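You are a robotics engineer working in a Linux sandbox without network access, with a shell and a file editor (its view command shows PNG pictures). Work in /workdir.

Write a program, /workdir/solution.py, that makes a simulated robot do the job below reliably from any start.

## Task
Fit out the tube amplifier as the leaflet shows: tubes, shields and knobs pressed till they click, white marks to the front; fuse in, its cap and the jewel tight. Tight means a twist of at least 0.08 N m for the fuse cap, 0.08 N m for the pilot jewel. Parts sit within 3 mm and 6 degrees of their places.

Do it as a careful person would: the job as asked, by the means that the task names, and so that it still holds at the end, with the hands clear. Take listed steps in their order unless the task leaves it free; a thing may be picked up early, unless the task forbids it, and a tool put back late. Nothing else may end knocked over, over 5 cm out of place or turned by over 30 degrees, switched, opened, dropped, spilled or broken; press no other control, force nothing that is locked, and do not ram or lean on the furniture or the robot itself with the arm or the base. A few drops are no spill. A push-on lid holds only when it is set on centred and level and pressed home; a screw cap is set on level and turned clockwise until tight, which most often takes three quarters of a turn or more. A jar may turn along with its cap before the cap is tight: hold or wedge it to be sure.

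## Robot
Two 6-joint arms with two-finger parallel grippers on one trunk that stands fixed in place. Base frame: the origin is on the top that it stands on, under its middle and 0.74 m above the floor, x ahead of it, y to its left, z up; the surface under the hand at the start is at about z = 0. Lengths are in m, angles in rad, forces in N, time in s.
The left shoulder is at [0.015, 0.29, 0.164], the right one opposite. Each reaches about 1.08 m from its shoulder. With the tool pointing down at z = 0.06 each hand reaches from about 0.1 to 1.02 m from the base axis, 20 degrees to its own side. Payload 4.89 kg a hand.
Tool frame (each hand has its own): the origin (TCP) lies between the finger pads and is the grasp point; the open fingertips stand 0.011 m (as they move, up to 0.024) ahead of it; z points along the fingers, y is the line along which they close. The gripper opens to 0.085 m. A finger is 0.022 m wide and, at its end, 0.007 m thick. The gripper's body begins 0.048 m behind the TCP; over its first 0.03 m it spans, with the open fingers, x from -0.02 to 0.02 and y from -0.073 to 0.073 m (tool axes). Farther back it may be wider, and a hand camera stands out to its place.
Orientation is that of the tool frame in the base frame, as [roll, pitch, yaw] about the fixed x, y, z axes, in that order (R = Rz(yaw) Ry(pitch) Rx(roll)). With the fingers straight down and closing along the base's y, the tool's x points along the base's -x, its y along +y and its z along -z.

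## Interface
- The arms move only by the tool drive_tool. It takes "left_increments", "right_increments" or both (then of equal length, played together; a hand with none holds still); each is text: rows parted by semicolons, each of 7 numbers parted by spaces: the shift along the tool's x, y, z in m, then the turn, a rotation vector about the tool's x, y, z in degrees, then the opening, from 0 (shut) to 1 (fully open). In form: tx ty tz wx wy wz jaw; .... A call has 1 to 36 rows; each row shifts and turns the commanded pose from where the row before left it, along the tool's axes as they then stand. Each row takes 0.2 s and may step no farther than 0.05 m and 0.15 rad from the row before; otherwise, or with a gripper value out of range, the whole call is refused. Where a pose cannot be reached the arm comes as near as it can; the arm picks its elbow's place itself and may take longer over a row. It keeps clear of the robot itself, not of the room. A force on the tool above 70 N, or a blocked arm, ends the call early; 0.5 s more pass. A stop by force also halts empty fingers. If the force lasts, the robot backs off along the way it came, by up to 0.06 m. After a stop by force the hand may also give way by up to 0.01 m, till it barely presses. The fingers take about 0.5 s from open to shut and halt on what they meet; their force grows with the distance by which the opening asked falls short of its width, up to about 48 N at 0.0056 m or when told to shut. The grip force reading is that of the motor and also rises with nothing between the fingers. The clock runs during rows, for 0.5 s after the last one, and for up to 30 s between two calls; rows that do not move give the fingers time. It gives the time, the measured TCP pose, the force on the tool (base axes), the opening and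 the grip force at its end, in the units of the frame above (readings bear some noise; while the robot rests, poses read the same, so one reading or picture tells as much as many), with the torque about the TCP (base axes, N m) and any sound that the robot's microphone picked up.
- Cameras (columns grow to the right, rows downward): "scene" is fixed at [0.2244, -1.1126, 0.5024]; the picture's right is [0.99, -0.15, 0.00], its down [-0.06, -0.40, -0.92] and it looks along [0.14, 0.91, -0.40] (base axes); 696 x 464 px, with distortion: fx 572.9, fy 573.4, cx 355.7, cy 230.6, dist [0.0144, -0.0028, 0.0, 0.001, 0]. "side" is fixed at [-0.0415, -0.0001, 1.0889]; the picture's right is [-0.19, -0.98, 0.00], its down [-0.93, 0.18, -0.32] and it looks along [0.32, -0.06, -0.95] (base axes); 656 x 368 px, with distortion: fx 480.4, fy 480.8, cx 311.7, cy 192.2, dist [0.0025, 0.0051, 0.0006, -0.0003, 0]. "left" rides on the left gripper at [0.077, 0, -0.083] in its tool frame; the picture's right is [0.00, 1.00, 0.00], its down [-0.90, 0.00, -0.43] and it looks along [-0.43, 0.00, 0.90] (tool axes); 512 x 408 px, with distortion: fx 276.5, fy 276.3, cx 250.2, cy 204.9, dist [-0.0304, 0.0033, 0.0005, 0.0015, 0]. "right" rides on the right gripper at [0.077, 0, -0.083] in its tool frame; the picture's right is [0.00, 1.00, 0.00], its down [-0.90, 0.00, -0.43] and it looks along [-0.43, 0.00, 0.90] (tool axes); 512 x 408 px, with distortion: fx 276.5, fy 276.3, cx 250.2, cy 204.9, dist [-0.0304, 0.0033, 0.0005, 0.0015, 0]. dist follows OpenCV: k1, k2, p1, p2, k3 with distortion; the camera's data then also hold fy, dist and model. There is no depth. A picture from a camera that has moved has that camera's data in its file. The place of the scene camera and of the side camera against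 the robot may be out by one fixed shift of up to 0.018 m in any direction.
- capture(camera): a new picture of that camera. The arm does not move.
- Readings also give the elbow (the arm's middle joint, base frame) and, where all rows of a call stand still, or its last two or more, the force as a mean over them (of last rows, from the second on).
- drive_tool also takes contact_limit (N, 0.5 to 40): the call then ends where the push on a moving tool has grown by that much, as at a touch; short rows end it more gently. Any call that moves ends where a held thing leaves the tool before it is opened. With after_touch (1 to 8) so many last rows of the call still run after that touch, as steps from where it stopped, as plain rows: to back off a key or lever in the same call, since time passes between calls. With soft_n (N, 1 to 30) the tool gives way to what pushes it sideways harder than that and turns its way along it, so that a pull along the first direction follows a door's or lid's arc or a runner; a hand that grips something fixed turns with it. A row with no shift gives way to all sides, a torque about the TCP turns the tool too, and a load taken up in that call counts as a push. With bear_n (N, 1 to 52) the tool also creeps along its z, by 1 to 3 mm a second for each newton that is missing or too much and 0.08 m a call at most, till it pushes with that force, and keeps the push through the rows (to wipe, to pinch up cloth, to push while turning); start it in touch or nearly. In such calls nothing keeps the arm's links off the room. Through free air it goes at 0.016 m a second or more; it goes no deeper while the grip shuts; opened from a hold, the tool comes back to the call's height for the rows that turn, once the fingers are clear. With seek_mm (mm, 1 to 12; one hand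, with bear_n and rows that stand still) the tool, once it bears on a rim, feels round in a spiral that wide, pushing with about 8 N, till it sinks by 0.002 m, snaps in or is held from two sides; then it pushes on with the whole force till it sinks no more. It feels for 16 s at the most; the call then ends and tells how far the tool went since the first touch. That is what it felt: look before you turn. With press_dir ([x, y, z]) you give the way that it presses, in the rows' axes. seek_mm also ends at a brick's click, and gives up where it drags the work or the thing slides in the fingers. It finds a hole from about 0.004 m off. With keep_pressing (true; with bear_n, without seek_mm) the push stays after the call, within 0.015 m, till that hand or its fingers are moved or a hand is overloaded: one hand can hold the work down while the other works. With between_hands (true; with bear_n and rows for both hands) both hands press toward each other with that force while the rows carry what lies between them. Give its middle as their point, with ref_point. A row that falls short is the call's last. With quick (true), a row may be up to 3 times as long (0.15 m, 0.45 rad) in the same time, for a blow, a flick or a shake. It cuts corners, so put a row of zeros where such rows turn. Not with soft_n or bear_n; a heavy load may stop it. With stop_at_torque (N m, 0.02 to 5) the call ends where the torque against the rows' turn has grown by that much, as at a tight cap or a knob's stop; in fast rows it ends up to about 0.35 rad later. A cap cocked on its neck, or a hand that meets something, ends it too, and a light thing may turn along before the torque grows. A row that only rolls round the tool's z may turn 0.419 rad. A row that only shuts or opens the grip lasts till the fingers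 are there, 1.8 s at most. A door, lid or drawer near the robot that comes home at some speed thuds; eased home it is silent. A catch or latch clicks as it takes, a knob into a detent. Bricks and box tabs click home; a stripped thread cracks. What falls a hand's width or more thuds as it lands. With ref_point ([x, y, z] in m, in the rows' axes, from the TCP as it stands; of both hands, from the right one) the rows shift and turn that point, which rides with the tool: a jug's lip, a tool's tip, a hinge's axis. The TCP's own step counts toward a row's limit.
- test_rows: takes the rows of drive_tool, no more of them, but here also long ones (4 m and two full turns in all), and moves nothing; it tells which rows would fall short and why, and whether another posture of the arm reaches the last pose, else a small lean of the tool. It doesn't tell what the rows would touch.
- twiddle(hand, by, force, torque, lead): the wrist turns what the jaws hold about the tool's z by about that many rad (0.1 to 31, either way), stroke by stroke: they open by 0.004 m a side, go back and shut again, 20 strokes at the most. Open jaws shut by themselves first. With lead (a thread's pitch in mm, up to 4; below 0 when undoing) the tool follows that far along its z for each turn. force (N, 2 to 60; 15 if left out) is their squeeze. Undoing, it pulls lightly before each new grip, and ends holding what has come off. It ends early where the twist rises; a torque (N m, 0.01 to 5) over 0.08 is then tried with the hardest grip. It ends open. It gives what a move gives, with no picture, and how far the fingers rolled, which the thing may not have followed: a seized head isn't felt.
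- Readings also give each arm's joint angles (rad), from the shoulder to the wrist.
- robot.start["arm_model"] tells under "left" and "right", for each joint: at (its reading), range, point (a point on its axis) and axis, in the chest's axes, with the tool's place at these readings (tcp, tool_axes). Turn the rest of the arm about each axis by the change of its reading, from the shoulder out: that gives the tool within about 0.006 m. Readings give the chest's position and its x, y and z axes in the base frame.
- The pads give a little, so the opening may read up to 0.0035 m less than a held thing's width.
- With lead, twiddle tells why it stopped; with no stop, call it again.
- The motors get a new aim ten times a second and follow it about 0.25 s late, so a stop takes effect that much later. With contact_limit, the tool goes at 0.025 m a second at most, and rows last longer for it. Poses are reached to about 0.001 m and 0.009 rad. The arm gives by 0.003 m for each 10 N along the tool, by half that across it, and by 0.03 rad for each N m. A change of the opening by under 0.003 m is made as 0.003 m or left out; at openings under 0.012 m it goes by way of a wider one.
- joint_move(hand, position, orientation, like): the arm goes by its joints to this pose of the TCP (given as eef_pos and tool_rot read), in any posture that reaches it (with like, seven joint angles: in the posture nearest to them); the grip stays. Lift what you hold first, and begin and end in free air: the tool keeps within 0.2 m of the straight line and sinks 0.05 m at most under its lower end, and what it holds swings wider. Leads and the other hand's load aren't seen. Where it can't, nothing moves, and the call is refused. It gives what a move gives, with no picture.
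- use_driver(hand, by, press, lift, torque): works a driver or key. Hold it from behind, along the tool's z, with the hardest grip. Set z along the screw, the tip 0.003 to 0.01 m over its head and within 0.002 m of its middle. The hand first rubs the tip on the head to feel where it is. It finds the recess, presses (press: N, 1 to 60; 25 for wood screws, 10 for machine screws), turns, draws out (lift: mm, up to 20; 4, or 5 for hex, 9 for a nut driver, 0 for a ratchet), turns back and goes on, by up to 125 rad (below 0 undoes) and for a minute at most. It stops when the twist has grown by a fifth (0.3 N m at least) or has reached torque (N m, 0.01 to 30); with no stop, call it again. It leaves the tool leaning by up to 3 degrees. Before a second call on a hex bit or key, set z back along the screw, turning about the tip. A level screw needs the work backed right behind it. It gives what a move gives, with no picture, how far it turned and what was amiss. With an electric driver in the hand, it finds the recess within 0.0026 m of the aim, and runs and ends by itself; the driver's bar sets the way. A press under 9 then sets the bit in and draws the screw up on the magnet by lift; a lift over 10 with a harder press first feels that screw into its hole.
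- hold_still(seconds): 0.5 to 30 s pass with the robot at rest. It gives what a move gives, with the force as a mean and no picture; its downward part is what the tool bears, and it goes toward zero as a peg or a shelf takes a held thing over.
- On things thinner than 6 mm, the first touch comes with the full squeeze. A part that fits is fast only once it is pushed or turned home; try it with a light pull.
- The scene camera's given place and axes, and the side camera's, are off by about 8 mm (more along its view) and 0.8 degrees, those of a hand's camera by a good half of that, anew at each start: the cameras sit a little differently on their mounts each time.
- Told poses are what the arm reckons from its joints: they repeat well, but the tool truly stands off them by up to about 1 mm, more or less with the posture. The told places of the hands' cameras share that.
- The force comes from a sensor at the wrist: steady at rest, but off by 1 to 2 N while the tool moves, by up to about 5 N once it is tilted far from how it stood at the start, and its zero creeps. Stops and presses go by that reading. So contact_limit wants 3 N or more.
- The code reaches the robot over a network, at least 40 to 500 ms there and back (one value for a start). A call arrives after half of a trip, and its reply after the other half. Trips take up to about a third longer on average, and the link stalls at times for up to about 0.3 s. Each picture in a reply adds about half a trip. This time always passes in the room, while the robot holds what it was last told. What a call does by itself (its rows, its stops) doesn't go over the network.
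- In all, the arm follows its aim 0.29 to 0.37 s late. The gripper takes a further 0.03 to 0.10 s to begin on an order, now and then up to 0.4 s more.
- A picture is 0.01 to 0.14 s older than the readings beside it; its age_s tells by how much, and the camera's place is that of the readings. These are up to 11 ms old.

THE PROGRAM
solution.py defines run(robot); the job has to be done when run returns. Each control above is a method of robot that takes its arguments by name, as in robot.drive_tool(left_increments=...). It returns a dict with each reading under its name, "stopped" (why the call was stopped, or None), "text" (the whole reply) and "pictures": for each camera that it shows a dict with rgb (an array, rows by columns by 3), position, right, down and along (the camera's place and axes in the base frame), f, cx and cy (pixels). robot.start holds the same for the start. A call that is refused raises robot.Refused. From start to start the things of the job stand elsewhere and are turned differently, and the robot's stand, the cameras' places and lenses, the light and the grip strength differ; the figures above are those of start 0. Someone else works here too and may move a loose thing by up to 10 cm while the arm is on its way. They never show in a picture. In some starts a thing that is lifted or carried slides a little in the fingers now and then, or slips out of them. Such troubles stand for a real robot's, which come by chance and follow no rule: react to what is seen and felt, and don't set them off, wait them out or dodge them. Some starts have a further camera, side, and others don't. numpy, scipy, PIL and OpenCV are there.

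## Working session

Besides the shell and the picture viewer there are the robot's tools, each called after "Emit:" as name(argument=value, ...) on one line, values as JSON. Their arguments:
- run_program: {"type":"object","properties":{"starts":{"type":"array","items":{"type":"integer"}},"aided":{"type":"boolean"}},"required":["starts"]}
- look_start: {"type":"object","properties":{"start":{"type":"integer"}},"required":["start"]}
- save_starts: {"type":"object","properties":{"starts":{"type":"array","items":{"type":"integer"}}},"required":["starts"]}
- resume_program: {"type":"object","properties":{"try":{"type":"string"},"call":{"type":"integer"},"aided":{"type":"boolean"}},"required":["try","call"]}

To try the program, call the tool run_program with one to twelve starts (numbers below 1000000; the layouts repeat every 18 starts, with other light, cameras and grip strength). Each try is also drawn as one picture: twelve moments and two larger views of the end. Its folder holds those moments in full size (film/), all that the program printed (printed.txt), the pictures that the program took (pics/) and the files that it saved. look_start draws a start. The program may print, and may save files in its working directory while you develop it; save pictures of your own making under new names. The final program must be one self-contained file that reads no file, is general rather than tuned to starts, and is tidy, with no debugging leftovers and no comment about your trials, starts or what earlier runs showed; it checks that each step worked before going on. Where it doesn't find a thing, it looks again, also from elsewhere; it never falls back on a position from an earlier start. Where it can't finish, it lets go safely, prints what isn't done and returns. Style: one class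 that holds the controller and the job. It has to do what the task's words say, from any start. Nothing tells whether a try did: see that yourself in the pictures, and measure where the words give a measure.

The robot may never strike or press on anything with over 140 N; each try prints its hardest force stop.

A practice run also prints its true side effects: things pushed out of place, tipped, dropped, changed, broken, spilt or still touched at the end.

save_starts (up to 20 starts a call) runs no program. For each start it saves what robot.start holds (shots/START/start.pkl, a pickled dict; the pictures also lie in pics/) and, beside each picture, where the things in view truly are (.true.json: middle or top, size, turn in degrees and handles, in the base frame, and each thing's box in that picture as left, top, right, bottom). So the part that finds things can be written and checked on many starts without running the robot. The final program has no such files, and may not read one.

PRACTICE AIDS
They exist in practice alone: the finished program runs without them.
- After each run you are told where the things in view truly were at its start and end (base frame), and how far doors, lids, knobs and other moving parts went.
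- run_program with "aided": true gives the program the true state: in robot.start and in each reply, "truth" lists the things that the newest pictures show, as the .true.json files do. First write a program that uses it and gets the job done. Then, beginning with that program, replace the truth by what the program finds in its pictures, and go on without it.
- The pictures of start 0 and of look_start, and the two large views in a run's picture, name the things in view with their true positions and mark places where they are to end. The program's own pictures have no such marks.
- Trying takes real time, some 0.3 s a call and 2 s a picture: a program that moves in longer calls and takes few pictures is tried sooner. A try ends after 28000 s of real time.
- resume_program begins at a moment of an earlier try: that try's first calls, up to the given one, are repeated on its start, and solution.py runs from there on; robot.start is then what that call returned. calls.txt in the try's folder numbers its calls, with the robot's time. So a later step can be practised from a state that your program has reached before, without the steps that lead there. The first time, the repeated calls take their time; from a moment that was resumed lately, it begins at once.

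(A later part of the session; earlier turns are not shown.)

```bash
cd /workdir; cat src/a_head.py src/b_motion.py src/c_space.py
```

```text
"""Fit out a tube amplifier: tubes, shields, fuse, fuse cap, pilot jewel and knobs.

Lengths are in metres, angles in degrees and forces in newtons. A hand's pose is a point, a yaw
and a tilt: at yaw 0 and tilt 0 the fingers point down and the camera is on the robot's side,
and a positive tilt lifts the camera over the fingers. The amplifier's own frame has its origin
under the middle of the chassis, x toward its back and y toward the tube racks.
"""
from functools import lru_cache
from itertools import chain, islice, product, takewhile
from types import SimpleNamespace as Record

import cv2
import numpy as np
from scipy.ndimage import maximum_filter1d, minimum_filter1d
from scipy.optimize import least_squares, linear_sum_assignment
from scipy.spatial.transform import Rotation

UP = np.array([0.0, 0.0, 1.0])

# The robot.
SIDES = {"left": 1, "right": -1}
SPAN = 0.085
PAD, GAP = 0.011, 0.0045
GIVE = 0.00043
LENS = np.array([0.077, 0.0, -0.083])
SIGHT = np.array([-0.43, 0.0, 0.903])
PLUMB_TILT = 25.4
UPPER_ARM, FOREARM, ARM_OFFSET, WRIST_LINK, WRIST_BACK = 0.425, 0.392, 0.134, 0.1, 0.242
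JOINT_RIM = np.array([(0, 0, -0.07)] + [(radius * np.cos(angle), radius * np.sin(angle), -depth)
                                        for angle in np.arange(8) * np.pi / 4
                                        for radius, depth in ((0.035, 0.068), (0.062, 0.045))])
SWING_RADIUS = 0.34
CRUISE, STANDOFF = 0.095, 0.07

# The amplifier and the board that it stands on.
MAT, DECK = 0.012, 0.066
BLOCKS = [  # x from, x to, y from, y to, top
    (-0.158, 0.162, -0.348, 0.348, MAT),
    (-0.080, 0.111, 0.212, 0.333, 0.028),
    (-0.130, -0.098, 0.217, 0.250, 0.026),
    (-0.095, 0.095, -0.170, 0.170, DECK),
    (0.026, 0.086, 0.104, 0.160, 0.122),
    (0.026, 0.086, -0.160, -0.104, 0.122),
    (0.040, 0.072, 0.098, 0.166, 0.128),
    (0.040, 0.072, -0.166, -0.098, 0.128),
]
PANEL = (-0.0901, -0.0338, 0.1255)  # the dark panel: x from, x to, half its length
DECK_RIM = (0.0946, 0.1693)  # half the width and length of the light deck
OCTALS = [(0.056, y) for y in (0.056, 0.0, -0.056)]
NOVALS = [(-0.002, y) for y in (0.056, 0.0, -0.056)]
SHAFTS = [(-0.060, y) for y in (0.093, 0.031, -0.031, -0.093)]
HOLDER, PILOT = (-0.008, 0.132), (-0.008, -0.132)
POSTS = (  # place, radius, top
    [(place, 0.018, 0.080) for place in OCTALS]
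    + [(place, 0.016, 0.085) for place in NOVALS]
    + [(place, 0.004, 0.080) for place in SHAFTS]
    + [(HOLDER, 0.009, 0.091), (PILOT, 0.005, 0.083)]
)

# The height map of the bench: its corner, its cell and its size in cells.
CORNER, CELL, CELLS = np.array([-0.1, -0.9]), 0.002, (500, 900)
UNSEEN, OWN_ROOM = 0.27, 0.15
EASEL_SLOPE = 1.9

# Where each hand looks for its parts: a point on the board, the distance, the yaw and the tilt.
LOOKOUTS = {
    "left": [((0.0, 0.27), 0.42, 0, 25), ((0.02, 0.27), 0.28, -70, -5),
             ((0.02, 0.27), 0.28, 40, -5), ((0.0, 0.27), 0.28, 0, 25),
             ((-0.05, 0.30), 0.32, -130, 15), ((0.1, 0.3), 0.4, 0, 50)],
    "right": [((0.05, -0.29), 0.42, 0, 25), ((0.12, -0.22), 0.48, 0, 55),
              ((0.0, -0.29), 0.3, 120, 15), ((0.07, -0.31), 0.3, 60, 10),
              ((0.0, -0.38), 0.34, 90, 30), ((0.12, -0.38), 0.34, 0, 20),
              ((-0.12, -0.25), 0.36, 150, 20), ((0.2, -0.15), 0.36, 30, 25)],
}
# Where it looks besides when one is missing, as for the left hand, and from which sides.
HIDEOUTS = [(0.19, 0.36), (0.18, 0.1), (0.18, -0.12), (-0.04, -0.08), (-0.14, -0.12),
            (-0.14, 0.1), (-0.04, 0.11), (-0.05, 0.45)]
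HIDEOUT_VIEWS = [(0.34, 0, 25), (0.3, 60, 15), (0.3, -60, 15)]

# The parts: radius, length and the width that the fingers meet; the fingertips' height over the
# foot in a straight and in a slanted grip; their places and the foot's height there; their holes
# in the racks. In mm, as heights and radii: their looks as shaded bands from foot to top, the two
# ends of a white mark, and a hole that tells the ends apart. Last, the scores from which a match
# counts as a find, and as a sure one.
DARK, LIGHT, RED, GREY, DIM, BENCH, MIRROR = range(7)
OCTAL_RACK = [(x, 0.305, 0.0145) for x in (-0.05, 0.015, 0.08)]
NOVAL_RACK = [(x, 0.235, MAT) for x in (-0.05, 0.015, 0.08)]
KINDS = {
    "rectifier": Record(
        radius=0.0165, length=0.076, width=0.029, grips=(0.042, 0.042),
        places=OCTALS[:1], home=0.067, rack=OCTAL_RACK,
        bands=[(16, 16, 33, 16, RED), (33, 14, 41, 14, MIRROR), (41, 14, 65, 14, GREY),
               (65, 14, 72, 12.2, GREY), (72, 12.2, 77.6, 6.2, GREY)],
        mark=(18, 16.5, 28, 16.5), hole=None, scores=(0.5, 0.85)),
    "power tube": Record(
        radius=0.0165, length=0.092, width=0.030, grips=(0.058, 0.058),
        places=OCTALS[1:], home=0.067, rack=OCTAL_RACK,
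        bands=[(16, 16, 33, 16, DARK), (33, 15, 41, 15, MIRROR), (41, 15, 80, 15, GREY),
               (80, 15, 87.5, 13, GREY), (87.5, 13, 93.5, 6.6, GREY)],
        mark=(18, 16.5, 28, 16.5), hole=None, scores=(0.5, 0.85)),
    "preamp tube": Record(
        radius=0.0105, length=0.056, width=0.021, grips=(0.026, 0.026),
        places=NOVALS, home=0.068, rack=NOVAL_RACK,
        bands=[(14, 10, 49, 10, GREY), (49, 10, 54, 8.7, GREY), (54, 8.7, 58, 4.4, GREY)],
        mark=None, hole=None, scores=(0.5, 0.85)),
    "shield": Record(
        radius=0.015, length=0.055, width=0.030, grips=(0.032, 0.020),
        places=NOVALS[::-1], home=0.074, rack=[],
        bands=[(0, 15, 54, 15, MIRROR), (54, 15, 56, 4.8, LIGHT), (56, 4.8, 56.1, 0, DIM)],
        mark=None, hole=(55, 4.8), scores=(0.65, 0.85)),
    "fuse": Record(
        radius=0.003, length=0.032, width=0.0065, grips=(0.021, 0.021),
        places=[HOLDER], home=0.074, rack=[(-0.115, 0.235, MAT)],
        bands=[(12, 3.2, 31.9, 3.2, MIRROR), (31.9, 3.2, 32, 0, GREY)],
        mark=None, hole=None, scores=(0.5, 0.85)),
    "fuse cap": Record(
        radius=0.0105, length=0.025, width=0.021, grips=(0.008, 0.003),
        places=[HOLDER], home=0.087, rack=[],
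        bands=[(0, 10.5, 25, 10.5, DARK)],
        mark=None, hole=(0, 6.5), scores=(0.45, 1.0)),
    "jewel": Record(
        radius=0.0105, length=0.022, width=0.021, grips=(0.004, 0.0025),
        places=[PILOT], home=0.071, rack=[],
        bands=[(-0.1, 0, 0, 6.8, DIM), (0, 6.8, 0.1, 10.5, LIGHT), (0.1, 10.5, 13, 11.7, MIRROR),
               (13, 8.3, 17.5, 7.3, RED), (17.5, 7.3, 20.5, 4.6, RED), (20.5, 4.6, 22, 0, RED)],
        mark=None, hole=None, scores=(0.62, 0.9)),
    "knob": Record(
        radius=0.014, length=0.019, width=0.021, grips=(0.005, 0.005),
        places=SHAFTS, home=0.0695, rack=[],
        bands=[(0, 14, 3, 14, DARK), (3, 10.5, 19, 9.8, GREY)],
        mark=(19, 1.5, 19, 9), hole=None, scores=(0.6, 0.66)),
}
KNOB_SAG = 11  # how far the axis of a lying knob slopes down from its skirt
SCREWED = ("fuse cap", "jewel")
SNUG, TIGHT, SEATED = 0.06, 0.11, 0.25  # twists, in N m
LYING_SHADES = {MIRROR: GREY, LIGHT: MIRROR, DIM: MIRROR}


def spin(angle):
    """The turn about the vertical."""
    return Rotation.from_euler("z", angle, degrees=True).as_matrix()


def frame(yaw, tilt):
    """The tool's axes, as columns."""
    turn = Rotation.from_euler("ZY", [yaw, tilt], degrees=True).as_matrix()
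    return turn * [-1, 1, -1]


def wrap(angle):
    return (angle + 180) % 360 - 180


def bearing(vector):
    return np.degrees(np.arctan2(vector[1], vector[0]))


def level(angle):
    """The level unit vector with this bearing."""
    return spin(angle)[:, 0]


def pose(point, yaw=0.0, tilt=0.0):
    return Record(point=np.array(point, float), yaw=float(yaw), tilt=float(tilt))


def shifted(start, shift, turn=0.0):
    return pose(start.point + shift, start.yaw + turn, start.tilt)


def fingertip(opening):
    """How far the fingertips stand ahead of the TCP."""
    return np.sqrt(0.0575**2 - (opening / 2 - 0.0055) ** 2) - 0.033


def hand_boxes(opening):
    """The hand as boxes in the tool's frame, each a low and a high corner."""
    half, tip = opening / 2, fingertip(opening)
    widest = np.interp(opening, [0, 0.034, SPAN], [0.063, 0.069, 0.073])
    finger = [
        ((-0.011, half, tip - 0.007), (0.011, half + 0.007, tip)),
        ((-0.011, half, tip - 0.040), (0.011, half + 0.0135, tip - 0.007)),
        ((-0.015, half, -0.060), (0.015, min(half + 0.029, widest), tip - 0.040)),
    ]
    boxes = finger + [((a[0], -b[1], a[2]), (b[0], -a[1], b[2])) for a, b in finger]
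    return boxes + [
        ((-0.019, 0.006 - widest, -0.060), (0.019, widest - 0.006, -0.048)),
        ((-0.019, -widest, -0.104), (0.019, widest, -0.060)),
        ((-0.0375, -0.0375, -0.150), (0.0375, 0.0375, -0.100)),
        ((0.030, -0.013, -0.116), (0.099, 0.013, -0.083)),
        ((-0.057, -0.020, -0.124), (-0.035, 0.020, -0.087)),
    ]


@lru_cache(maxsize=64)
def hand_cloud(opening):
    """Points on the hand's surface, in the tool's frame."""
    cloud = []
    for low, high in hand_boxes(opening):
        ticks = [np.linspace(a, b, int(np.ceil((b - a) / 0.005)) + 1) for a, b in zip(low, high)]
        points = np.stack(np.meshgrid(*ticks), -1).reshape(-1, 3)
        cloud.append(points[((points == low) | (points == high)).any(1)])
    return np.concatenate(cloud)


def sample(image, pixels, outside=0.0):
    """The image's values at these pixels (column, row), of any leading shape."""
    flat = np.asarray(pixels, np.float32).reshape(-1, 2)
    padded = np.zeros((-(-len(flat) // 512) * 512, 2), np.float32)
    padded[: len(flat)] = flat
    values = cv2.remap(image, padded.reshape(-1, 512, 2), None, cv2.INTER_LINEAR,
                       borderValue=(outside,) * 4)
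    values = values.reshape((-1,) + image.shape[2:])[: len(flat)]
    return values.reshape(np.shape(pixels)[:-1] + image.shape[2:])


def ramp(value, low, high):
    """0 at low, 1 at high and in a straight line between them."""
    return np.clip((value - low) / (high - low), 0, 1)


def disc(radius):
    """A round kernel of this radius in cells."""
    size = 2 * int(round(radius)) + 1
    return cv2.getStructuringElement(cv2.MORPH_ELLIPSE, (size, size))


class Fitter:
    """The controller of the two arms, and the job."""

    def __init__(self, robot):
        self.robot = robot
        self.readings = dict(robot.start)
        self.sounds = ""
        chest = np.array(robot.start["chest position"])
        self.bases = {hand: chest + robot.start["arm_model"][hand]["point"][0] for hand in SIDES}
        self.aims = {hand: self.measured(hand) for hand in SIDES}
        self.jaws = {hand: min(self.opening(hand), SPAN) for hand in SIDES}
        self.held = {hand: None for hand in SIDES}
        self.mounts = {hand: np.zeros(6) for hand in SIDES}
        self.palettes = {hand: {} for hand in SIDES}
        self.amp = None
        self.clutter = np.full(CELLS, UNSEEN, np.float32)
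        self.clutter[: int((OWN_ROOM - CORNER[0]) / CELL)] = 0.0
        self.parts = []
        self.bumps = []
        self.mishaps = 0

    # ---- Readings and moves

    def note(self, reply):
        """Keep a reply's readings and sounds."""
        self.readings.update(reply)
        self.sounds += "".join(line for line in reply["text"].splitlines() if "heard" in line)
        return reply

    def measured(self, hand):
        axes = Rotation.from_euler("xyz", self.readings[hand + "_tool_rot"]).as_matrix()
        return np.array(self.readings[hand + "_eef_pos"], float), axes

    def opening(self, hand):
        return self.readings[hand + "_opening"]

    def force(self, hand):
        return np.array(self.readings[hand + "_contact_force"], float)

    def where(self, hand):
        """The pose that the hand was last told."""
        point, axes = self.aims[hand]
        yaw = bearing(axes[:, 1]) - 90
        return pose(point, yaw, np.degrees(np.arctan2(-axes[:, 2] @ level(yaw), -axes[2, 2])))

    def rows(self, hand, poses, step=0.04, turn=8.0):
        """The rows through these poses, each with the aim that it leaves."""
        point, axes = self.aims[hand]
        rows = []
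        for goal in poses:
            shift = goal.point - point
            twist = Rotation.from_matrix(axes.T @ frame(goal.yaw, goal.tilt)).as_rotvec()
            need = max(np.linalg.norm(shift) / step, np.degrees(np.linalg.norm(twist)) / turn)
            count = max(int(np.ceil(need - 1e-6)), 0 if rows else 1)
            for _ in range(count):
                row = [*axes.T @ shift / count, *np.degrees(twist) / count]
                point = point + shift / count
                axes = axes @ Rotation.from_rotvec(twist / count).as_matrix()
                rows.append((row, (point, axes)))
        return rows

    def script(self, hand, rows):
        jaw = min(self.jaws[hand] / SPAN, 1.0)
        text = "; ".join(" ".join(f"{value:.6f}" for value in (*row, jaw)) for row, _ in rows)
        return {hand + "_increments": text}

    def play(self, hand, rows, **options):
        """Run rows; return why they were stopped, if they were."""
        for first in range(0, len(rows), 36):
            batch = rows[first : first + 36]
            reply = self.note(self.robot.drive_tool(**self.script(hand, batch), **options))
            self.aims[hand] = batch[-1][1]
            point, axes = self.measured(hand)
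            lag = Rotation.from_matrix(axes.T @ self.aims[hand][1]).magnitude()
            astray = np.linalg.norm(point - self.aims[hand][0]) > 0.003 or lag > 0.03
            if reply["stopped"] or astray:
                self.aims[hand] = point, axes
            if "bear_n" in options and not reply["stopped"]:
                self.aims[hand] = point - GIVE * self.force(hand)[2] * UP, axes
            if reply["stopped"]:
                return reply["stopped"]
        return None

    def pause(self, hand, count=2, jaw=None, **options):
        """Stand still, perhaps while the fingers move or the tool bears on something."""
        if jaw is not None:
            self.jaws[hand] = jaw
        return self.play(hand, [([0.0] * 6, self.aims[hand])] * count, **options)

    def move(self, hand, poses, step=0.04):
        """Go through free air, and make sure that the hand gets there."""
        for _ in range(3):
            rows = self.rows(hand, poses, step)
            stopped = self.play(hand, rows + [([0.0] * 6, rows[-1][1])])
            if stopped:
                raise RuntimeError(f"a move was stopped: {stopped}")
            miss = np.linalg.norm(self.measured(hand)[0] - poses[-1].point)
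            if miss < 0.003:
                return
            poses = poses[-1:]
        raise RuntimeError("a pose is out of reach")

    def rise(self, hand, height, step=0.04):
        self.move(hand, [shifted(self.where(hand), height * UP)], step)

    def posture(self, hand, goal):
        """The arm's pan and wrist roll at a pose, and its underside; None if it is beyond it."""
        axes = frame(goal.yaw, goal.tilt)
        wrist = goal.point - WRIST_BACK * axes[:, 2]
        out = wrist - self.bases[hand]
        radius = np.hypot(*out[:2])
        if radius < ARM_OFFSET + 0.05:
            return None
        pan = bearing(out) + SIDES[hand] * np.degrees(np.arcsin(ARM_OFFSET / radius))
        ahead, aside = spin(pan).T[:2]
        link = np.cross(aside, axes[:, 2])
        link /= np.linalg.norm(link)
        span = out + WRIST_LINK * link + SIDES[hand] * ARM_OFFSET * aside
        stretch = np.linalg.norm(span)
        roll = np.degrees(np.arctan2(-np.cross(link, axes[:, 0]) @ axes[:, 2], link @ axes[:, 0]))
        if not 0.14 < stretch < UPPER_ARM + FOREARM - 0.015 or abs(roll) > 168:
            return None
        bend = np.arccos((FOREARM**2 + stretch**2 - UPPER_ARM**2) / (2 * FOREARM * stretch))
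        slope = np.arctan2(span[2], span @ ahead) - bend
        along = np.cos(slope) * ahead + np.sin(slope) * UP
        forearm = span - np.outer([0, 0.08, 0.16, FOREARM], along)
        inner = out + WRIST_LINK * link
        joints = self.bases[hand] + np.vstack([out, inner, (inner + span) / 2, forearm])
        shoulder = self.bases[hand] - SIDES[hand] * ARM_OFFSET * aside
        spine = [self.bases[hand] * [1, 1, 0], self.bases[hand], shoulder,
                 joints[-1] + shoulder - self.bases[hand]]
        return Record(pan=pan, roll=roll, spine=np.array(spine),
                      underside=(joints[:, None] + JOINT_RIM).reshape(-1, 3))

    def cramped(self, hand, goal):
        """Whether the hand at a pose, or over it, is close to its own arm's column and shoulder."""
        for lift in (0.0, 0.05, 0.1):
            posture = self.posture(hand, shifted(goal, lift * UP))
            if posture is None:
                return True
            spine = np.linspace(posture.spine[:-1], posture.spine[1:], 16).reshape(-1, 1, 3)
            cloud = hand_cloud(SPAN)[::9] @ frame(goal.yaw, goal.tilt).T + goal.point + lift * UP
            if np.linalg.norm(cloud - spine, axis=-1).min() < 0.1:
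                return True
        return False

    def route(self, hand, goal, jaw):
        """Poses up, out from the arm's base, round it, in and down to the goal; or None."""
        base = self.bases[hand]
        ends = []
        for end in (self.where(hand), goal):
            posture = self.posture(hand, end)
            if posture is None and end is goal:
                return None
            out = end.point - base
            heading = bearing(out)
            near = heading if posture is None else posture.pan + posture.roll
            yaw = near + wrap(end.yaw - near)
            ends.append(np.array([np.hypot(*out[:2]), heading, end.point[2], yaw, end.tilt]))
        stages = ends
        if np.abs(ends[1] - ends[0])[[1, 3, 4]].max() > 30:
            wide = [np.r_[max(end[0], SWING_RADIUS), end[1:]] for end in ends]
            stages = [ends[0], *wide, ends[1]]
        states = [stages[0]]
        for start, end in zip(stages, stages[1:]):
            count = int(np.ceil(np.linalg.norm((end - start) / [0.036, 4.5, 0.036, 8, 8])))
            states += list(np.linspace(start, end, count + 1)[1:])
        poses = [pose((base + radius * level(heading)) * [1, 1, 0] + z * UP, yaw, tilt)
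                 for radius, heading, z, yaw, tilt in states]
        if any(self.posture(hand, step) is None for step in poses[len(poses) // 2 :]):
            return None
        cloud = self.outline(hand, jaw)[::3]
        ground = np.maximum(self.obstacles(0.014) + 0.02, CRUISE)
        lifts = [max(-self.headroom(hand, step, cloud, ground), 0) for step in poses]
        heights = maximum_filter1d([step.point[2] + lift for step, lift in zip(poses, lifts)], 7)
        climb = np.maximum.accumulate
        heights = np.minimum(climb(heights), climb(heights[::-1])[::-1])
        for step, height in zip(poses, heights):
            step.point[2] = height
        return poses + [goal]

    def in_reach(self, hand, poses, then=()):
        """Whether the robot finds a route in reach, and these poses after it."""
        if poses is None:
            return False
        aims = [aim for _, aim in self.rows(hand, [*poses, *then], step=0.03)]
        middle = aims[10:-16]
        aims = aims[:10] + middle[:: len(middle) // 10 + 1] + aims[10:][-16:]
        rows = []
        for (point, axes), aim in zip([self.aims[hand]] + aims, aims):
            turn = Rotation.from_matrix(axes.T @ aim[1]).as_rotvec(degrees=True)
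            rows.append(([*axes.T @ (aim[0] - point), *turn], aim))
        try:
            verdict = self.robot.test_rows(**self.script(hand, rows))["text"]
        except self.robot.Refused:
            return False
        return "every row is in reach" in verdict

    def travel(self, hand, goal, jaw=None):
        """Go to a pose over everything on the bench; return False if there is no way to it."""
        jaw = self.jaws[hand] if jaw is None else jaw
        poses = self.route(hand, goal, jaw)
        if not self.in_reach(hand, poses):
            return False
        if jaw != self.jaws[hand]:
            self.move(hand, poses[:1])
            self.jaws[hand] = jaw
        self.move(hand, poses)
        return True

    def go(self, hand, goal, jaw=None):
        if not self.travel(hand, goal, jaw):
            raise RuntimeError("there is no way to a pose")

    def feel(self, hand, goal):
        """Go on gently toward a pose; return whether something was touched on the way."""
        rows = self.rows(hand, [goal], step=0.003)
        return self.play(hand, rows + [([0.0] * 6, rows[-1][1])], contact_limit=4) is not None

    def park(self, hand):
        """Take a hand out of the other's way."""
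        spot = np.array([0.45, 0.62 * SIDES[hand], 0.40])
        if np.linalg.norm(self.where(hand).point - spot) < 0.02:
            return
        if not self.travel(hand, pose(spot)):
            here = self.where(hand)
            self.move(hand, [pose([*here.point[:2], spot[2]], here.yaw, here.tilt), pose(spot)])

    def use(self, hand):
        """Make room for this hand."""
        for other in SIDES:
            if other != hand:
                self.park(other)

    # ---- Free space

    def on_amp(self, points, amp=None):
        """Points of the amplifier's frame in the base frame."""
        x, y, yaw = self.amp if amp is None else amp
        return np.asarray(points) @ spin(yaw).T + [x, y, 0.0]

    @staticmethod
    def height_at(ground, points):
        cells = np.clip(np.rint((points[..., :2] - CORNER) / CELL), 0, np.array(CELLS) - 1)
        return ground[cells[..., 0].astype(int), cells[..., 1].astype(int)]

    @staticmethod
    def raise_patch(ground, corners, top):
        """Raise the map to this height within the hull of these points."""
        cells = np.rint((corners[:, 1::-1] - CORNER[::-1]) / CELL * 16).astype(np.int32)
        patch = np.zeros(CELLS, np.uint8)
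        cv2.fillConvexPoly(patch, cv2.convexHull(cells), 1, shift=4)
        ground[(patch > 0) & (ground < top)] = top

    @staticmethod
    def shell(foot, axis, radius, length):
        """Points round the two ends of a cylinder."""
        across = np.linalg.svd(np.reshape(axis, (1, 3)))[2][1:]
        angles = np.linspace(0, 2 * np.pi, 24, endpoint=False)
        ring = radius * np.c_[np.cos(angles), np.sin(angles)] @ across
        return np.concatenate([foot + ring, foot + length * np.asarray(axis) + ring])

    def body(self, part):
        return self.shell(part.foot, part.axis, part.kind.radius, part.kind.length)

    def fixtures(self):
        """The height map of the bare amplifier and its board."""
        ground = np.zeros(CELLS, np.float32)
        if self.amp is not None:
            for x0, x1, y0, y1, top in BLOCKS:
                self.raise_patch(ground, self.on_amp(list(product((x0, x1), (y0, y1), [0]))), top)
            for place, radius, top in POSTS:
                self.raise_patch(ground, self.shell(self.on_amp([*place, 0]), UP, radius, 0), top)
        return ground

    def ground(self, without=None):
        """The height map of the amplifier, its board and the parts."""
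        ground = self.fixtures()
        aloft = [hold.part for hold in self.held.values() if hold is not None]
        for part in self.parts:
            if all(part is not other for other in aloft + [without]):
                body = self.body(part)
                self.raise_patch(ground, body, body[:, 2].max())
        return ground

    def surroundings(self):
        """The clutter map, in which the leaflet's easel behind the board leans back."""
        if self.amp is None:
            return self.clutter
        x = CORNER[0] + CELL * np.arange(CELLS[0], dtype=np.float32)[:, None]
        tall = (self.clutter > 0.08) & (x > self.amp[0] + 0.1)
        foot = minimum_filter1d(np.where(tall, x, np.inf).min(0), int(0.08 / CELL))
        lean = 0.016 + EASEL_SLOPE * np.maximum(x - foot, 0)
        return np.where(x >= foot, np.minimum(self.clutter, lean), self.clutter).astype(np.float32)

    def obstacles(self, margin, without=None):
        """The height map of everything on the bench, widened by a margin."""
        ground = np.maximum(self.ground(without), self.surroundings())
        return cv2.dilate(ground, disc(margin / CELL))

    def outline(self, hand, jaw):
        """Points on the hand and on what it holds, in the tool's frame."""
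        hold = self.held[hand]
        if hold is None:
            return hand_cloud(jaw)
        kind = hold.part.kind
        body = self.shell(hold.foot, hold.axis, kind.radius, kind.length)
        return np.concatenate([hand_cloud(hold.width), body])

    def headroom(self, hand, goal, cloud, ground):
        """How far the hand and the arm at this pose, and so on their way down, stay over a map."""
        points = cloud @ frame(goal.yaw, goal.tilt).T + goal.point
        posture = self.posture(hand, goal)
        if posture is not None:
            points = np.concatenate([points, posture.underside])
        return (points[:, 2] - self.height_at(ground, points)).min()
```

```bash
cd /workdir; cat src/d_amp.py
```

```text
    # ---- Cameras and the amplifier

    def look(self, hand):
        """Take a picture with a hand's camera."""
        picture = self.note(self.robot.capture(camera=hand))["pictures"][hand]
        return self.view_of(hand, picture)

    def view_of(self, hand, picture):
        axes = np.array([picture["right"], picture["down"], picture["along"]], float).T
        view = Record(
            hand=hand,
            rgb=cv2.GaussianBlur(np.asarray(picture["rgb"], np.float32), (0, 0), 0.6),
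            place=np.array(picture["position"], float),
            axes=Rotation.from_matrix(axes).as_matrix(),
            focus=np.array([picture["f"], picture.get("fy", picture["f"])]),
            middle=np.array([picture["cx"], picture["cy"]]),
            dist=picture.get("dist", [0.0] * 5),
        )
        view.grey = view.rgb.mean(2)
        view.open = self.unhidden(view, None)
        view.clear = self.unhidden(view, self.held[hand])
        view.shades = None
        return view

    def eye(self, view, mount=None):
        """The camera's place and axes, with the error of its mount taken out."""
        mount = self.mounts[view.hand] if mount is None else mount
        turn = Rotation.from_rotvec(mount[3:]).as_matrix()
        return view.place + view.axes @ mount[:3], view.axes @ turn

    def project(self, view, points, mount=None):
        place, axes = self.eye(view, mount)
        local = (np.asarray(points) - place) @ axes
        depth = np.maximum(local[..., 2], 0.005)
        x, y = local[..., 0] / depth, local[..., 1] / depth
        k1, k2, p1, p2 = view.dist[:4]
        square = np.minimum(x * x + y * y, 3.0)
        gain = 1 + k1 * square + k2 * square**2
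        bent = [x * gain + 2 * p1 * x * y + p2 * (square + 2 * x * x),
                y * gain + 2 * p2 * x * y + p1 * (square + 2 * y * y)]
        return np.stack(bent, -1) * view.focus + view.middle

    def unhidden(self, view, hold):
        """The share of each pixel that the hand and what it holds leave free."""
        point, axes = self.measured(view.hand)
        shapes = [np.array(list(product(*zip(low, high))))
                  for low, high in hand_boxes(self.opening(view.hand))[:8]]
        if hold is not None:
            kind = hold.part.kind
            shapes.append(self.shell(hold.foot, hold.axis, kind.radius, kind.length))
        hidden = np.zeros(view.grey.shape, np.uint8)
        for shape in shapes:
            shape[:, 2] = np.maximum(shape[:, 2], -0.085)
            pixels = np.clip(self.project(view, shape @ axes.T + point), -2000, 2000)
            cv2.fillConvexPoly(hidden, cv2.convexHull(pixels.astype(np.int32)), 1)
        calibrated = self.mounts[view.hand].any()
        return 1 - cv2.dilate(hidden, disc(4 if calibrated else 18)).astype(np.float32)

    def view_from(self, hand, target, distance, yaw, tilt):
        """A picture of the target from this far away, or None if the hand cannot get there."""
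        goal = pose(target - frame(yaw, tilt) @ (LENS + distance * SIGHT), yaw, tilt)
        jaw = SPAN if self.held[hand] is None else 0.0
        if self.cramped(hand, goal):
            return None
        if self.headroom(hand, goal, self.outline(hand, jaw), self.obstacles(0.01)) < 0.015:
            return None
        return self.look(hand) if self.travel(hand, goal, jaw) else None

    def unobstructed(self, eye, points, ground):
        """Which points can be seen from a place, past all that stands on the bench."""
        rays = eye - points
        probes = points + np.linspace(0.004, 0.11, 28)[:, None, None] * rays / rays[:, 2:]
        return (probes[..., 2] > self.height_at(ground, probes)).all(0)

    def in_sight(self, view, points, ground):
        """Which points a picture shows, past the hand as well."""
        past_hand = sample(view.clear, self.project(view, points)) > 0.99
        return past_hand & self.unobstructed(self.eye(view)[0], points, ground)

    def spot_amp(self, view):
        """A rough place and turn of the amplifier in one picture, and how well it matches."""
        pitch, reach, half = 0.004, 120, 55
        ticks = np.arange(-reach, reach + 1) * pitch
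        middle = self.eye(view)[0]
        grid = np.stack([*np.meshgrid(ticks + middle[0], ticks + middle[1], indexing="ij"),
                         np.full((len(ticks),) * 2, DECK)], -1)
        pixels = self.project(view, grid)
        seen = sample(view.open, pixels)
        grey = sample(view.grey, pixels)
        grey = np.where(seen > 0.99, grey, np.median(grey[seen > 0.99])).astype(np.float32)
        x, y = np.meshgrid(*[np.arange(-half, half + 1) * pitch] * 2, indexing="ij")
        pattern = np.where((abs(x) < 0.095) & (abs(y) < 0.17), 1.0, -0.5)
        pattern[(x > PANEL[0]) & (x < PANEL[1]) & (abs(y) < PANEL[2])] = -1.0
        pattern[(x > 0.02) & (x < 0.095) & (abs(y) > 0.1) & (abs(y) < 0.17)] = -1.0
        pattern[(abs(x) > 0.12) | (abs(y) > 0.2)] = 0.0
        best = (-1.0, None)
        for yaw in range(-45, 46, 3):
            turn = cv2.getRotationMatrix2D((half, half), yaw, 1.0)
            turned = cv2.warpAffine(pattern.astype(np.float32), turn, pattern.shape)
            scores = cv2.matchTemplate(grey, turned, cv2.TM_CCOEFF_NORMED)
            row, column = np.unravel_index(scores.argmax(), scores.shape)
            if scores[row, column] > best[0]:
                best = scores[row, column], np.array([*grid[row + half, column + half, :2], yaw])
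        return best

    @staticmethod
    def deck_edges():
        """Points on the deck's dark-to-light edges, and the way to the light side at each."""
        (x0, x1, y1), (x, y) = PANEL, DECK_RIM
        lines = [((x0, -y1), (x0, y1), (-1, 0)), ((x1, -y1), (x1, y1), (1, 0)),
                 ((x0, -y1), (x1, -y1), (0, -1)), ((x0, y1), (x1, y1), (0, 1)),
                 ((-x, -y), (-x, y), (1, 0)), ((x, -0.095), (x, 0.095), (-1, 0)),
                 ((-x, -y), (0.02, -y), (0, 1)), ((-x, y), (0.02, y), (0, -1))]
        points, ways = [], []
        for start, end, way in lines:
            length = np.linalg.norm(np.subtract(end, start))
            for along in np.arange(0.009, length - 0.008, 0.004) / length:
                points.append([*np.add(start, along * np.subtract(end, start)), DECK])
                ways.append([*way, 0.0])
        return np.array(points), np.array(ways)

    def match_edges(self, view, ground, slack, window):
        """The deck's edges in a picture: points of the model, their pixels and normals there."""
        points, ways = self.deck_edges()
        seen = self.in_sight(view, self.on_amp(points), ground)
        points, ways = points[seen], ways[seen]
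        if len(points) < 30:
            return points[:0], np.zeros((0, 2)), np.zeros((0, 2))
        pixels = self.project(view, self.on_amp(points))
        along = self.project(view, self.on_amp(points + 0.001 * np.cross(ways, UP))) - pixels
        normals = along[:, ::-1] * [1, -1] / np.linalg.norm(along, axis=1, keepdims=True)
        light = self.project(view, self.on_amp(points + 0.001 * ways)) - pixels
        normals *= np.sign((normals * light).sum(1, keepdims=True))

        def contrast(at, gap):
            bright = sample(view.grey, at + gap * normals)
            dark = sample(view.grey, at - gap * normals)
            return (bright - dark) / (bright + dark + 10), bright - dark

        shifts = np.array(list(product(range(-slack, slack + 1), repeat=2)))
        fits = np.clip(contrast(pixels + shifts[:, None], 1.5)[0], -0.3, 0.3).mean(1)
        pixels = pixels + shifts[fits.argmax()]
        offsets = np.arange(-window, window + 0.1, 0.25)
        steep = contrast(pixels + offsets[:, None, None] * normals, 1.0)[1]
        peak = np.clip(steep.argmax(0), 2, len(offsets) - 3)
        before, top, after = (steep[peak + k, np.arange(len(peak))] for k in (-2, 0, 2))
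        fine = 0.25 * (after - before) / np.maximum(2 * top - before - after, 1e-3)
        pixels = pixels + (offsets[peak] + np.clip(fine, -0.5, 0.5))[:, None] * normals
        good = (contrast(pixels, 2.0)[0] > 0.12) & (peak == steep.argmax(0))
        return points[good], pixels[good], normals[good]

    def fit_amp(self, views, slack, with_mount=False):
        """Fit the amplifier's place, and perhaps the camera's mount, to the deck's edges."""
        hand = views[0].hand
        before = self.amp, self.mounts[hand]
        scale = np.array([0.001, 0.001, 0.3] + [0.001] * 3 + [0.004] * 3)
        for reach, window in ((slack, 5), (2, 3), (0, 2)):
            ground = cv2.dilate(self.ground(), disc(1))
            matches = [self.match_edges(view, ground, reach, window) for view in views]
            start = np.r_[self.amp, self.mounts[hand]]

            def unpack(change):
                state = start + scale * np.r_[change, np.zeros(9 - len(change))]
                return state[:3], state[3:]

            def misses(change):
                amp, mount = unpack(change)
                gaps = []
                for view, (points, pixels, normals) in zip(views, matches):
                    expected = self.project(view, self.on_amp(points, amp), mount)
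                    gaps.append(((expected - pixels) * normals).sum(1))
                return np.concatenate(gaps + [0.1 * change])

            unchanged = np.zeros(9 if with_mount else 3)
            fit = least_squares(misses, unchanged, loss="soft_l1", f_scale=0.4)
            self.amp, self.mounts[hand] = unpack(fit.x)
        close = np.abs(fit.fun[: -len(fit.x)]) < 1.0
        matched = np.concatenate([match[0] for match in matches])
        sideways = np.isin(np.abs(matched[:, 1]), (PANEL[2], DECK_RIM[1]))
        fewest = min((close & sideways).sum() / 8, (close & ~sideways).sum() / 30)
        if fewest < len(views) or close.mean() < 0.7:
            self.amp, self.mounts[hand] = before
            return False
        return True

    def find_amp(self, hand):
        """Look down on the bench from one place after another until the amplifier is found."""
        for x, y in ((0.34, 0.0), (0.34, 0.2), (0.34, -0.2), (0.5, 0.0), (0.34, 0.4), (0.34, -0.4)):
            view = self.view_from(hand, np.array([x, y, 0.0]), 0.54, 0, PLUMB_TILT)
            if view is not None:
                score, self.amp = self.spot_amp(view)
                if score > 0.45 and self.fit_amp([view], 6):
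                    self.chart(view)
                    return
                self.amp = None
        raise RuntimeError("the amplifier was not found")

    def track_amp(self, hand, view):
        """Follow the amplifier in a picture, or from farther away if it has been moved."""
        if not self.fit_amp([view], 4):
            view = self.view_from(hand, self.on_amp([-0.015, 0, DECK]), 0.38, self.amp[2], 20)
            if view is None or not self.fit_amp([view], 20):
                self.find_amp(hand)
        for part in self.parts:
            if part.place is not None:
                part.foot = self.on_amp([*part.place, part.kind.home])

    def calibrate(self, hand):
        """Find the error of a camera's mount from pictures of the deck taken from all round."""
        views, target = [], self.on_amp([-0.015, 0, DECK])
        for yaw, tilt, distance in ((75, 10, 0.24), (0, 25, 0.30), (-75, 10, 0.24), (0, -5, 0.21),
                                    (40, 25, 0.22), (-40, 0, 0.22)):
            view = self.view_from(hand, target, distance, self.amp[2] + yaw, tilt)
            if view is not None:
                views.append(view)
                if len(views) >= 4 and self.fit_amp(views, 20, with_mount=True):
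                    return
        raise RuntimeError(f"the {hand} camera could not be calibrated")
```

```bash
cd /workdir; cat src/e_parts.py
```

```text
    # ---- The loose parts

    def palette(self, view):
        """The colours of the mat, the table and the deck as this camera sees them."""
        x, y = np.meshgrid(np.arange(-0.24, 0.24, 0.008), np.arange(-0.46, 0.46, 0.008))
        ground = cv2.dilate(self.ground(), disc(2))
        palette = self.palettes[view.hand]
        for name, height, share in (("mat", MAT, 50), ("table", 0.0, 50), ("deck", DECK, 70)):
            points = self.on_amp(np.stack([x, y, np.full_like(x, height)], -1).reshape(-1, 3))
            points = points[abs(self.height_at(ground, points) - height) < 0.001]
            seen = self.in_sight(view, points, ground)
            colours = sample(view.rgb, self.project(view, points))[seen]
            if name in palette:
                colours = colours[np.log(colours / palette[name] + 0.01).std(1) < 0.1]
            if len(colours) > (250 if name in palette else 0):
                palette[name] = np.percentile(colours, share, axis=0)
        return palette

    def covered(self, view, shapes):
        """Which pixels lie within the hull of any of these sets of points."""
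        mask = np.zeros(view.grey.shape, np.uint8)
        for shape in shapes:
            pixels = np.clip(self.project(view, shape), -3000, 3000).astype(np.int32)
            cv2.fillConvexPoly(mask, cv2.convexHull(pixels), 1)
        return mask

    def zones(self, view):
        """The pixels of the light deck, of its dark panel, and those that tell nothing.

        These show the walls, what is fixed on the deck, or the panel at a slant, where it shines.
        """

        def slab(x0, x1, half, heights):
            points = product(np.linspace(x0, x1, 5), np.linspace(-half, half, 9), heights)
            return self.covered(view, [self.on_amp(list(points))])

        deck = slab(-DECK_RIM[0], *DECK_RIM, [DECK])
        walls = slab(-DECK_RIM[0], *DECK_RIM, [MAT, DECK]) > deck
        panel = cv2.dilate(slab(*PANEL, [DECK]), disc(1))
        shapes = [self.on_amp(list(product((x0, x1), (y0, y1), (DECK, top))))
                  for x0, x1, y0, y1, top in BLOCKS if top > DECK]
        shapes += [self.shell(self.on_amp([*place, DECK]), UP, radius, top - DECK)
                   for place, radius, top in POSTS]
        shapes += [self.body(part) for part in self.parts if part.place is not None]
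        x, y, z = self.eye(view)[0]
        steep = self.covered(view, [self.shell(np.array([x, y, DECK]), UP, 0.55 * (z - DECK), 0)])
        blocked = walls | (panel > steep) | self.covered(view, shapes)
        return deck > panel, panel > 0, cv2.dilate(blocked, disc(1))

    def shades(self, view):
        """How well each pixel agrees with each shade and with bare ground, from -1 to 1."""
        if view.shades is None:
            palette = self.palette(view)
            white = palette["deck"] * [0.92, 1.0, 1.18]

            def tint(rgb):
                logs = np.log(rgb / white + 0.04)
                return logs - logs.mean(-1, keepdims=True)

            tints = tint(view.rgb)
            bench = np.zeros_like(view.grey)
            for name, dimmest in (("mat", 0.2), ("table", 0.25)):
                own = tint(palette[name])
                strength = tints @ own / (own @ own)
                lit = ramp(view.grey / palette[name].mean(), dimmest, dimmest + 0.15)
                bench = np.maximum(bench, ramp(strength, 0.3, 0.6) * lit)
            deck, panel, blocked = self.zones(view)
            view.known = view.open * (1 - blocked)
            view.vivid = strength > 1.65
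            view.deck = cv2.dilate(np.float32(deck | panel), disc(1))
            for zone in (deck & (view.known > 0), panel & (view.known > 0)):
                if zone.any():
                    logs = np.log(view.rgb[zone] + 2)
                    logs -= np.median(logs, axis=0)
                    bluer, darker = logs[:, 2] - logs[:, 0], np.maximum(-logs.mean(1), 0)
                    bench[zone] = ramp(bluer / 0.2 + darker / 1.3, 0.75, 0.45)
            red = ramp(tints[..., 0] - tints[..., 1], 0.55, 0.85)
            red = cv2.morphologyEx(red.astype(np.float32), cv2.MORPH_CLOSE, disc(2))
            bench = bench * (1 - red)
            grey = (1 - bench) * (1 - red)
            glow = view.grey / white.mean()
            view.bench = bench.astype(np.float32)
            shares = [grey * ramp(glow, 0.65, 0.45), grey * ramp(glow, 0.25, 0.45), red, grey,
                      ramp(glow, 0.55, 0.35), bench - red, 0.5 - red]
            view.shades = [np.float32(2 * share - 1) for share in shares]
        return view.shades

    def apart_from(self, view, parts):
        """The same picture, in which these parts count as unseen."""
        self.shades(view)
        taken = cv2.dilate(self.covered(view, [self.body(part) for part in parts]), disc(1))
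        return Record(**{**vars(view), "known": view.known * (1 - taken)})

    def sketch(self, view, part):
        """How a part would look: a patch's corner, and in it each shade's and a border's share."""
        rings = self.shell(np.zeros(3), part.axis, 1.0, 0)[:24]
        eye = (self.eye(view)[0] - part.foot) @ part.axis * 1000
        lying = abs(part.axis[2]) < 0.5
        layers = []
        far_first = sorted(part.kind.bands, key=lambda band: -abs(band[0] + band[2] - 2 * eye))
        for low, inner, high, outer, shade in far_first:
            points = np.vstack([low * part.axis + inner * rings, high * part.axis + outer * rings])
            shade = LYING_SHADES.get(shade, shade) if lying else shade
            layers.append((self.project(view, part.foot + points / 1000), shade))
        pixels = np.concatenate([layer[0] for layer in layers])
        corner = np.floor(pixels.min(0)) - 5
        size = np.ceil(pixels.max(0) - corner).astype(int) + 6
        if size.max() > 300:
            return None
        labels = np.full(size[::-1] * 3, 255, np.uint8)
        for outline, shade in layers:
            fine = np.rint(((outline - corner) * 3 + 1) * 16).astype(np.int32)
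            cv2.fillConvexPoly(labels, cv2.convexHull(fine), shade, shift=4)
        labels[(labels == 255) & (cv2.erode(labels, disc(12)) < 255)] = BENCH
        shares = {shade: cv2.resize(np.float32(labels == shade), tuple(size),
                                    interpolation=cv2.INTER_AREA)
                  for shade in range(MIRROR + 1) if (labels == shade).any()}
        if RED in shares:
            shares[RED] *= 3
        inside = sum(share.sum() for shade, share in shares.items() if shade < BENCH)
        return corner, {shade: share * (0.4 / share.sum() if shade == BENCH else 0.6 / inside)
                        for shade, share in shares.items()}

    def match(self, views, part, reach):
        """The part, shifted by up to this much to where it fits the pictures best, and scored."""
        ticks = np.linspace(-reach, reach, 21)
        shifts = np.stack([*np.meshgrid(ticks, ticks), np.zeros((21, 21))], -1)
        middle = part.foot + part.axis * part.kind.length * 0.6
        total, weight = np.zeros((21, 21)), 0.0
        for view in views:
            drawn = self.sketch(view, part)
            if drawn is None:
                continue
            corner, shares = drawn
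            moves = self.project(view, middle + shifts) - self.project(view, middle)
            margin = int(np.abs(moves).max()) + 2
            rows, columns = shares[BENCH].shape
            window = np.float32([[1, 0, margin - corner[0]], [0, 1, margin - corner[1]]])
            size = (columns + 2 * margin, rows + 2 * margin)
            shades = self.shades(view)
            known = cv2.warpAffine(view.known, window, size)
            if not self.on_deck(part):
                known *= 1 - cv2.warpAffine(view.deck, window, size)
            inner = known[margin:-margin, margin:-margin]
            seen = sum((inner * share).sum() for shade, share in shares.items() if shade != MIRROR)
            if seen > 0.5:
                patches = {shade: known * cv2.warpAffine(shades[shade], window, size)
                           for shade in shares}
                scores = sum(cv2.matchTemplate(patches[shade], share, cv2.TM_CCORR)
                             for shade, share in shares.items())
                total += sample(scores, moves + margin)
                weight += seen
        best = np.unravel_index(total.argmax(), total.shape)
        found = Record(**vars(part))
        found.foot = part.foot + shifts[best]
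        found.score = total[best] / max(weight, np.clip(len(views) / 2, 0.9, 2))
        if part.name == "knob" and self.on_deck(part):
            found.score += 0.2  # its top can look just like the panel
        return found

    @staticmethod
    def resting(name, middle, axis, floor):
        """A part that rests on this floor with its middle over this point."""
        kind = KINDS[name]
        lift = kind.radius + axis[2] * kind.length / 2 if abs(axis[2]) < 0.5 else kind.length / 2
        foot = np.array([*middle[:2], floor + lift]) - axis * kind.length / 2
        return Record(name=name, kind=kind, foot=foot, axis=axis, mark=None, score=0.0,
                      place=None, racked=False, sure=False, done=False, tried=[], first_x=middle[0])

    @staticmethod
    def middle(part):
        return part.foot + part.axis * part.kind.length / 2

    def on_deck(self, part):
        return self.middle(part)[2] > DECK

    def refine(self, views, part, reach):
        """Fit a part's place, and its heading if it lies, more and more finely."""
        part = self.match(views, part, reach)
        for turn, reach in ((8, 0.004), (4, 0.002), (2, 0.002)):
            tries = [part]
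            if abs(part.axis[2]) < 0.5:
                for sign in (-1, 1):
                    tries.append(Record(**vars(part)))
                    tries[-1].axis = spin(sign * turn) @ part.axis
                    tries[-1].foot = self.middle(part) - tries[-1].axis * part.kind.length / 2
            fits = [self.match(views, guess, reach) for guess in tries]
            part = max(fits, key=lambda fit: fit.score)
        return part

    def seeds(self, view):
        """Rays through the blobs of a picture that are as thick as a part."""
        self.shades(view)
        blobs = np.uint8((view.bench < 0.5) & (view.known > 0.5))
        blobs = cv2.morphologyEx(blobs, cv2.MORPH_CLOSE, disc(1))
        place, axes = self.eye(view)
        pixel = place[2] / view.focus[0]
        _, gaps, sizes, _ = cv2.connectedComponentsWithStats(1 - blobs, connectivity=4)
        blobs[sizes[gaps, cv2.CC_STAT_AREA] < (0.016 / pixel) ** 2] = 1
        depth = cv2.GaussianBlur(cv2.distanceTransform(blobs, cv2.DIST_L2, 5), (0, 0), 1.0) * pixel
        peaks = depth == cv2.dilate(depth, disc(0.012 / pixel))
        peaks &= (depth > 0.005) & (depth < 0.022)
        centres = cv2.connectedComponentsWithStats(cv2.dilate(np.uint8(peaks), disc(2)))[3][1:]
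        return np.c_[(centres - view.middle) / view.focus, np.ones(len(centres))] @ axes.T

    def in_bounds(self, point):
        """Whether a point is near the board, and not in the foot of one of the arms."""
        x, y, _ = (point - self.on_amp([0, 0, 0])) @ spin(self.amp[2])
        gap = min(np.linalg.norm((point - base)[:2]) for base in self.bases.values())
        return abs(x) < 0.36 and abs(y) < 0.53 and gap > 0.115

    def guesses(self, eye, ray, names, floors):
        """Each way in which a part of these kinds might rest where a ray meets the ground."""

        def meet(height):
            return eye + ray * (height - eye[2]) / ray[2]

        on_deck = self.height_at(floors, meet(DECK + 0.01)) > DECK - 0.001
        spot = meet(0.01 + (DECK if on_deck else MAT))
        floor = DECK if on_deck else float(self.height_at(floors, spot))
        if floor > spot[2] or ray[2] > -0.3 or not self.in_bounds(spot):
            return []
        guesses = []
        for name in names:
            kind = KINDS[name]
            sag = np.radians(KNOB_SAG if name == "knob" else 0)
            axes = [UP, -UP] if name in ("jewel", "knob") else [UP]
            axes += [np.cos(sag) * level(angle) - np.sin(sag) * UP
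                     for angle in range(0, 180 if kind.hole else 360, 20)]
            if name == "knob" and "fuse cap" in names:
                axes = [UP]  # a knob on its side could pass for the cap
            for axis in axes:
                height = kind.length * (1.0 if name == "shield" else 0.6)
                height = kind.radius if abs(axis[2]) < 0.5 else height
                guesses.append(self.resting(name, meet(floor + height), axis, floor))
        return guesses

    def best_fits(self, views, first, guesses):
        """The best of these guesses, sifted in the first picture and fitted to them all."""
        fits = [self.match([first], guess, 0.008 + guess.kind.length / 6) for guess in guesses]
        fits.sort(key=lambda fit: -fit.score - 0.1 * abs(fit.axis[2]))
        fits = [fit for fit in fits[:8] if fit.score > 0.35]
        fits = sorted((self.match(views, fit, 0.008) for fit in fits), key=lambda fit: -fit.score)
        return [self.refine(views, fit, 0.004) for fit in fits[:3]]

    def detect(self, views, names):
        """What the pictures show on the bench that may be parts of these kinds."""
        floors = self.fixtures()
        tried, found = [], []
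        for view in sorted(views, key=lambda view: view.place[2]):
            for ray in self.seeds(view):
                guesses = self.guesses(self.eye(view)[0], ray, names, floors)
                if not guesses:
                    continue
                spot = self.middle(guesses[0])
                if sum(np.linalg.norm(spot - other) < 0.012 for other in tried) < 2:
                    fits = self.best_fits(views, view, guesses)
                    tried += [spot] * (1 + any(fit.score > 0.7 for fit in fits))
                    found += fits
        return [part for part in found if self.in_bounds(self.middle(part))]

    def detect_racked(self, views, names):
        """What the pictures show in the racks that may be parts of these kinds."""
        found = []
        for name in names:
            for hole in KINDS[name].rack:
                part = self.refine(views, self.resting(name, self.on_amp(hole), UP, hole[2]), 0.003)
                part.racked, part.score = True, part.score + 0.2
                found.append(part)
        return found

    def centred(self, view, foot):
        """An octal tube's foot, moved sideways to midway between the outlines of its base."""
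        across = np.cross(UP, self.eye(view)[0] - foot)
        across /= np.linalg.norm(across)
        radii = np.arange(0.0125, 0.0205, 0.0001)
        heights = np.linspace(0.026, 0.032, 6)[:, None, None] * UP
        edges = []
        for way in (across, -across):
            pixels = self.project(view, foot + heights + radii[:, None] * way)
            green = sample(view.rgb, pixels).mean(0)[:, 1]
            steps = green[10:] - green[:-10]
            weights = np.maximum(steps - 0.7 * steps.max(), 0) + 1e-9
            edges.append(np.average(radii[5:-5], weights=weights))
        return foot + across * (edges[0] - edges[1]) / 2

    def read_mark(self, view, part):
        """The bearing of an upright part's white mark and how well it stands out in a picture."""
        low, inner, high, outer = np.array(part.kind.mark) / 1000
        foot = self.centred(view, part.foot) if inner == outer else part.foot
        angles = np.radians(np.arange(360.0))
        out = np.c_[np.cos(angles), np.sin(angles), np.zeros(360)]
        along = np.linspace(0, 1, 8)[:, None, None]
        line = foot + (low + along * (high - low)) * UP + (inner + along * (outer - inner)) * out
        across = np.arange(-16, 17) * 0.0002
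        pixels = self.project(view, line + across[:, None, None, None] * np.cross(UP, out))
        white = sample(view.rgb.min(2), pixels).mean(1)
        core = (white[8:-14] + white[11:-11] + white[14:-8]) / 3
        flanks = np.maximum(white[1:-21], white[21:-1])
        rays = self.eye(view)[0] - line[4]
        facing = (rays * out).sum(1) / np.linalg.norm(rays, axis=1)
        seen = sample(view.open, pixels[16]).min(0) > 0.99
        seen &= facing > (0.25 if inner == outer else -1)
        central = 1 - 0.1 * (across[11:-11, None] / 0.001) ** 2
        strength = seen * central * (core - flanks) / (core + flanks + 20)
        best = np.unravel_index(strength.argmax(), strength.shape)
        offsets = wrap(np.arange(360.0) - best[1])
        weights = np.maximum(strength - 0.85 * strength[best], 0).sum(0) * (abs(offsets) < 20)
        return best[1] + offsets @ weights / max(weights.sum(), 1e-9), strength[best]

    def read_end(self, view, part):
        """How much the end that faces the camera speaks for a part's axis, and not its reverse."""
        toward = np.sign((self.eye(view)[0] - self.middle(part)) @ part.axis)
        centre = self.middle(part) + toward * part.axis * part.kind.length / 2
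        ring = self.shell(np.zeros(3), part.axis, 1.0, 0)[:24]
        height, radius = np.array(part.kind.hole) / 1000
        circles = [self.project(view, centre + (radius + gap) * ring) for gap in (-0.0014, 0.0014)]
        shifts = np.array(list(product(np.arange(-7, 7.1, 0.5), repeat=2)))[:, None]
        inside, outside = (np.log(sample(view.rgb, pixels + shifts) + 8) for pixels in circles)
        steps = outside - inside
        mean = steps.mean(1, keepdims=True)
        steps = (steps * mean).sum(2) / np.maximum(np.linalg.norm(mean, axis=2), 1e-6)
        hole = np.percentile(steps, 15, axis=1).max()
        if height == 0:
            return toward * (0.15 - hole)
        self.shades(view)
        mirrored = sample(view.bench, self.project(view, centre + 0.010 * ring)).mean()
        return toward * (hole + mirrored - 0.6)
```

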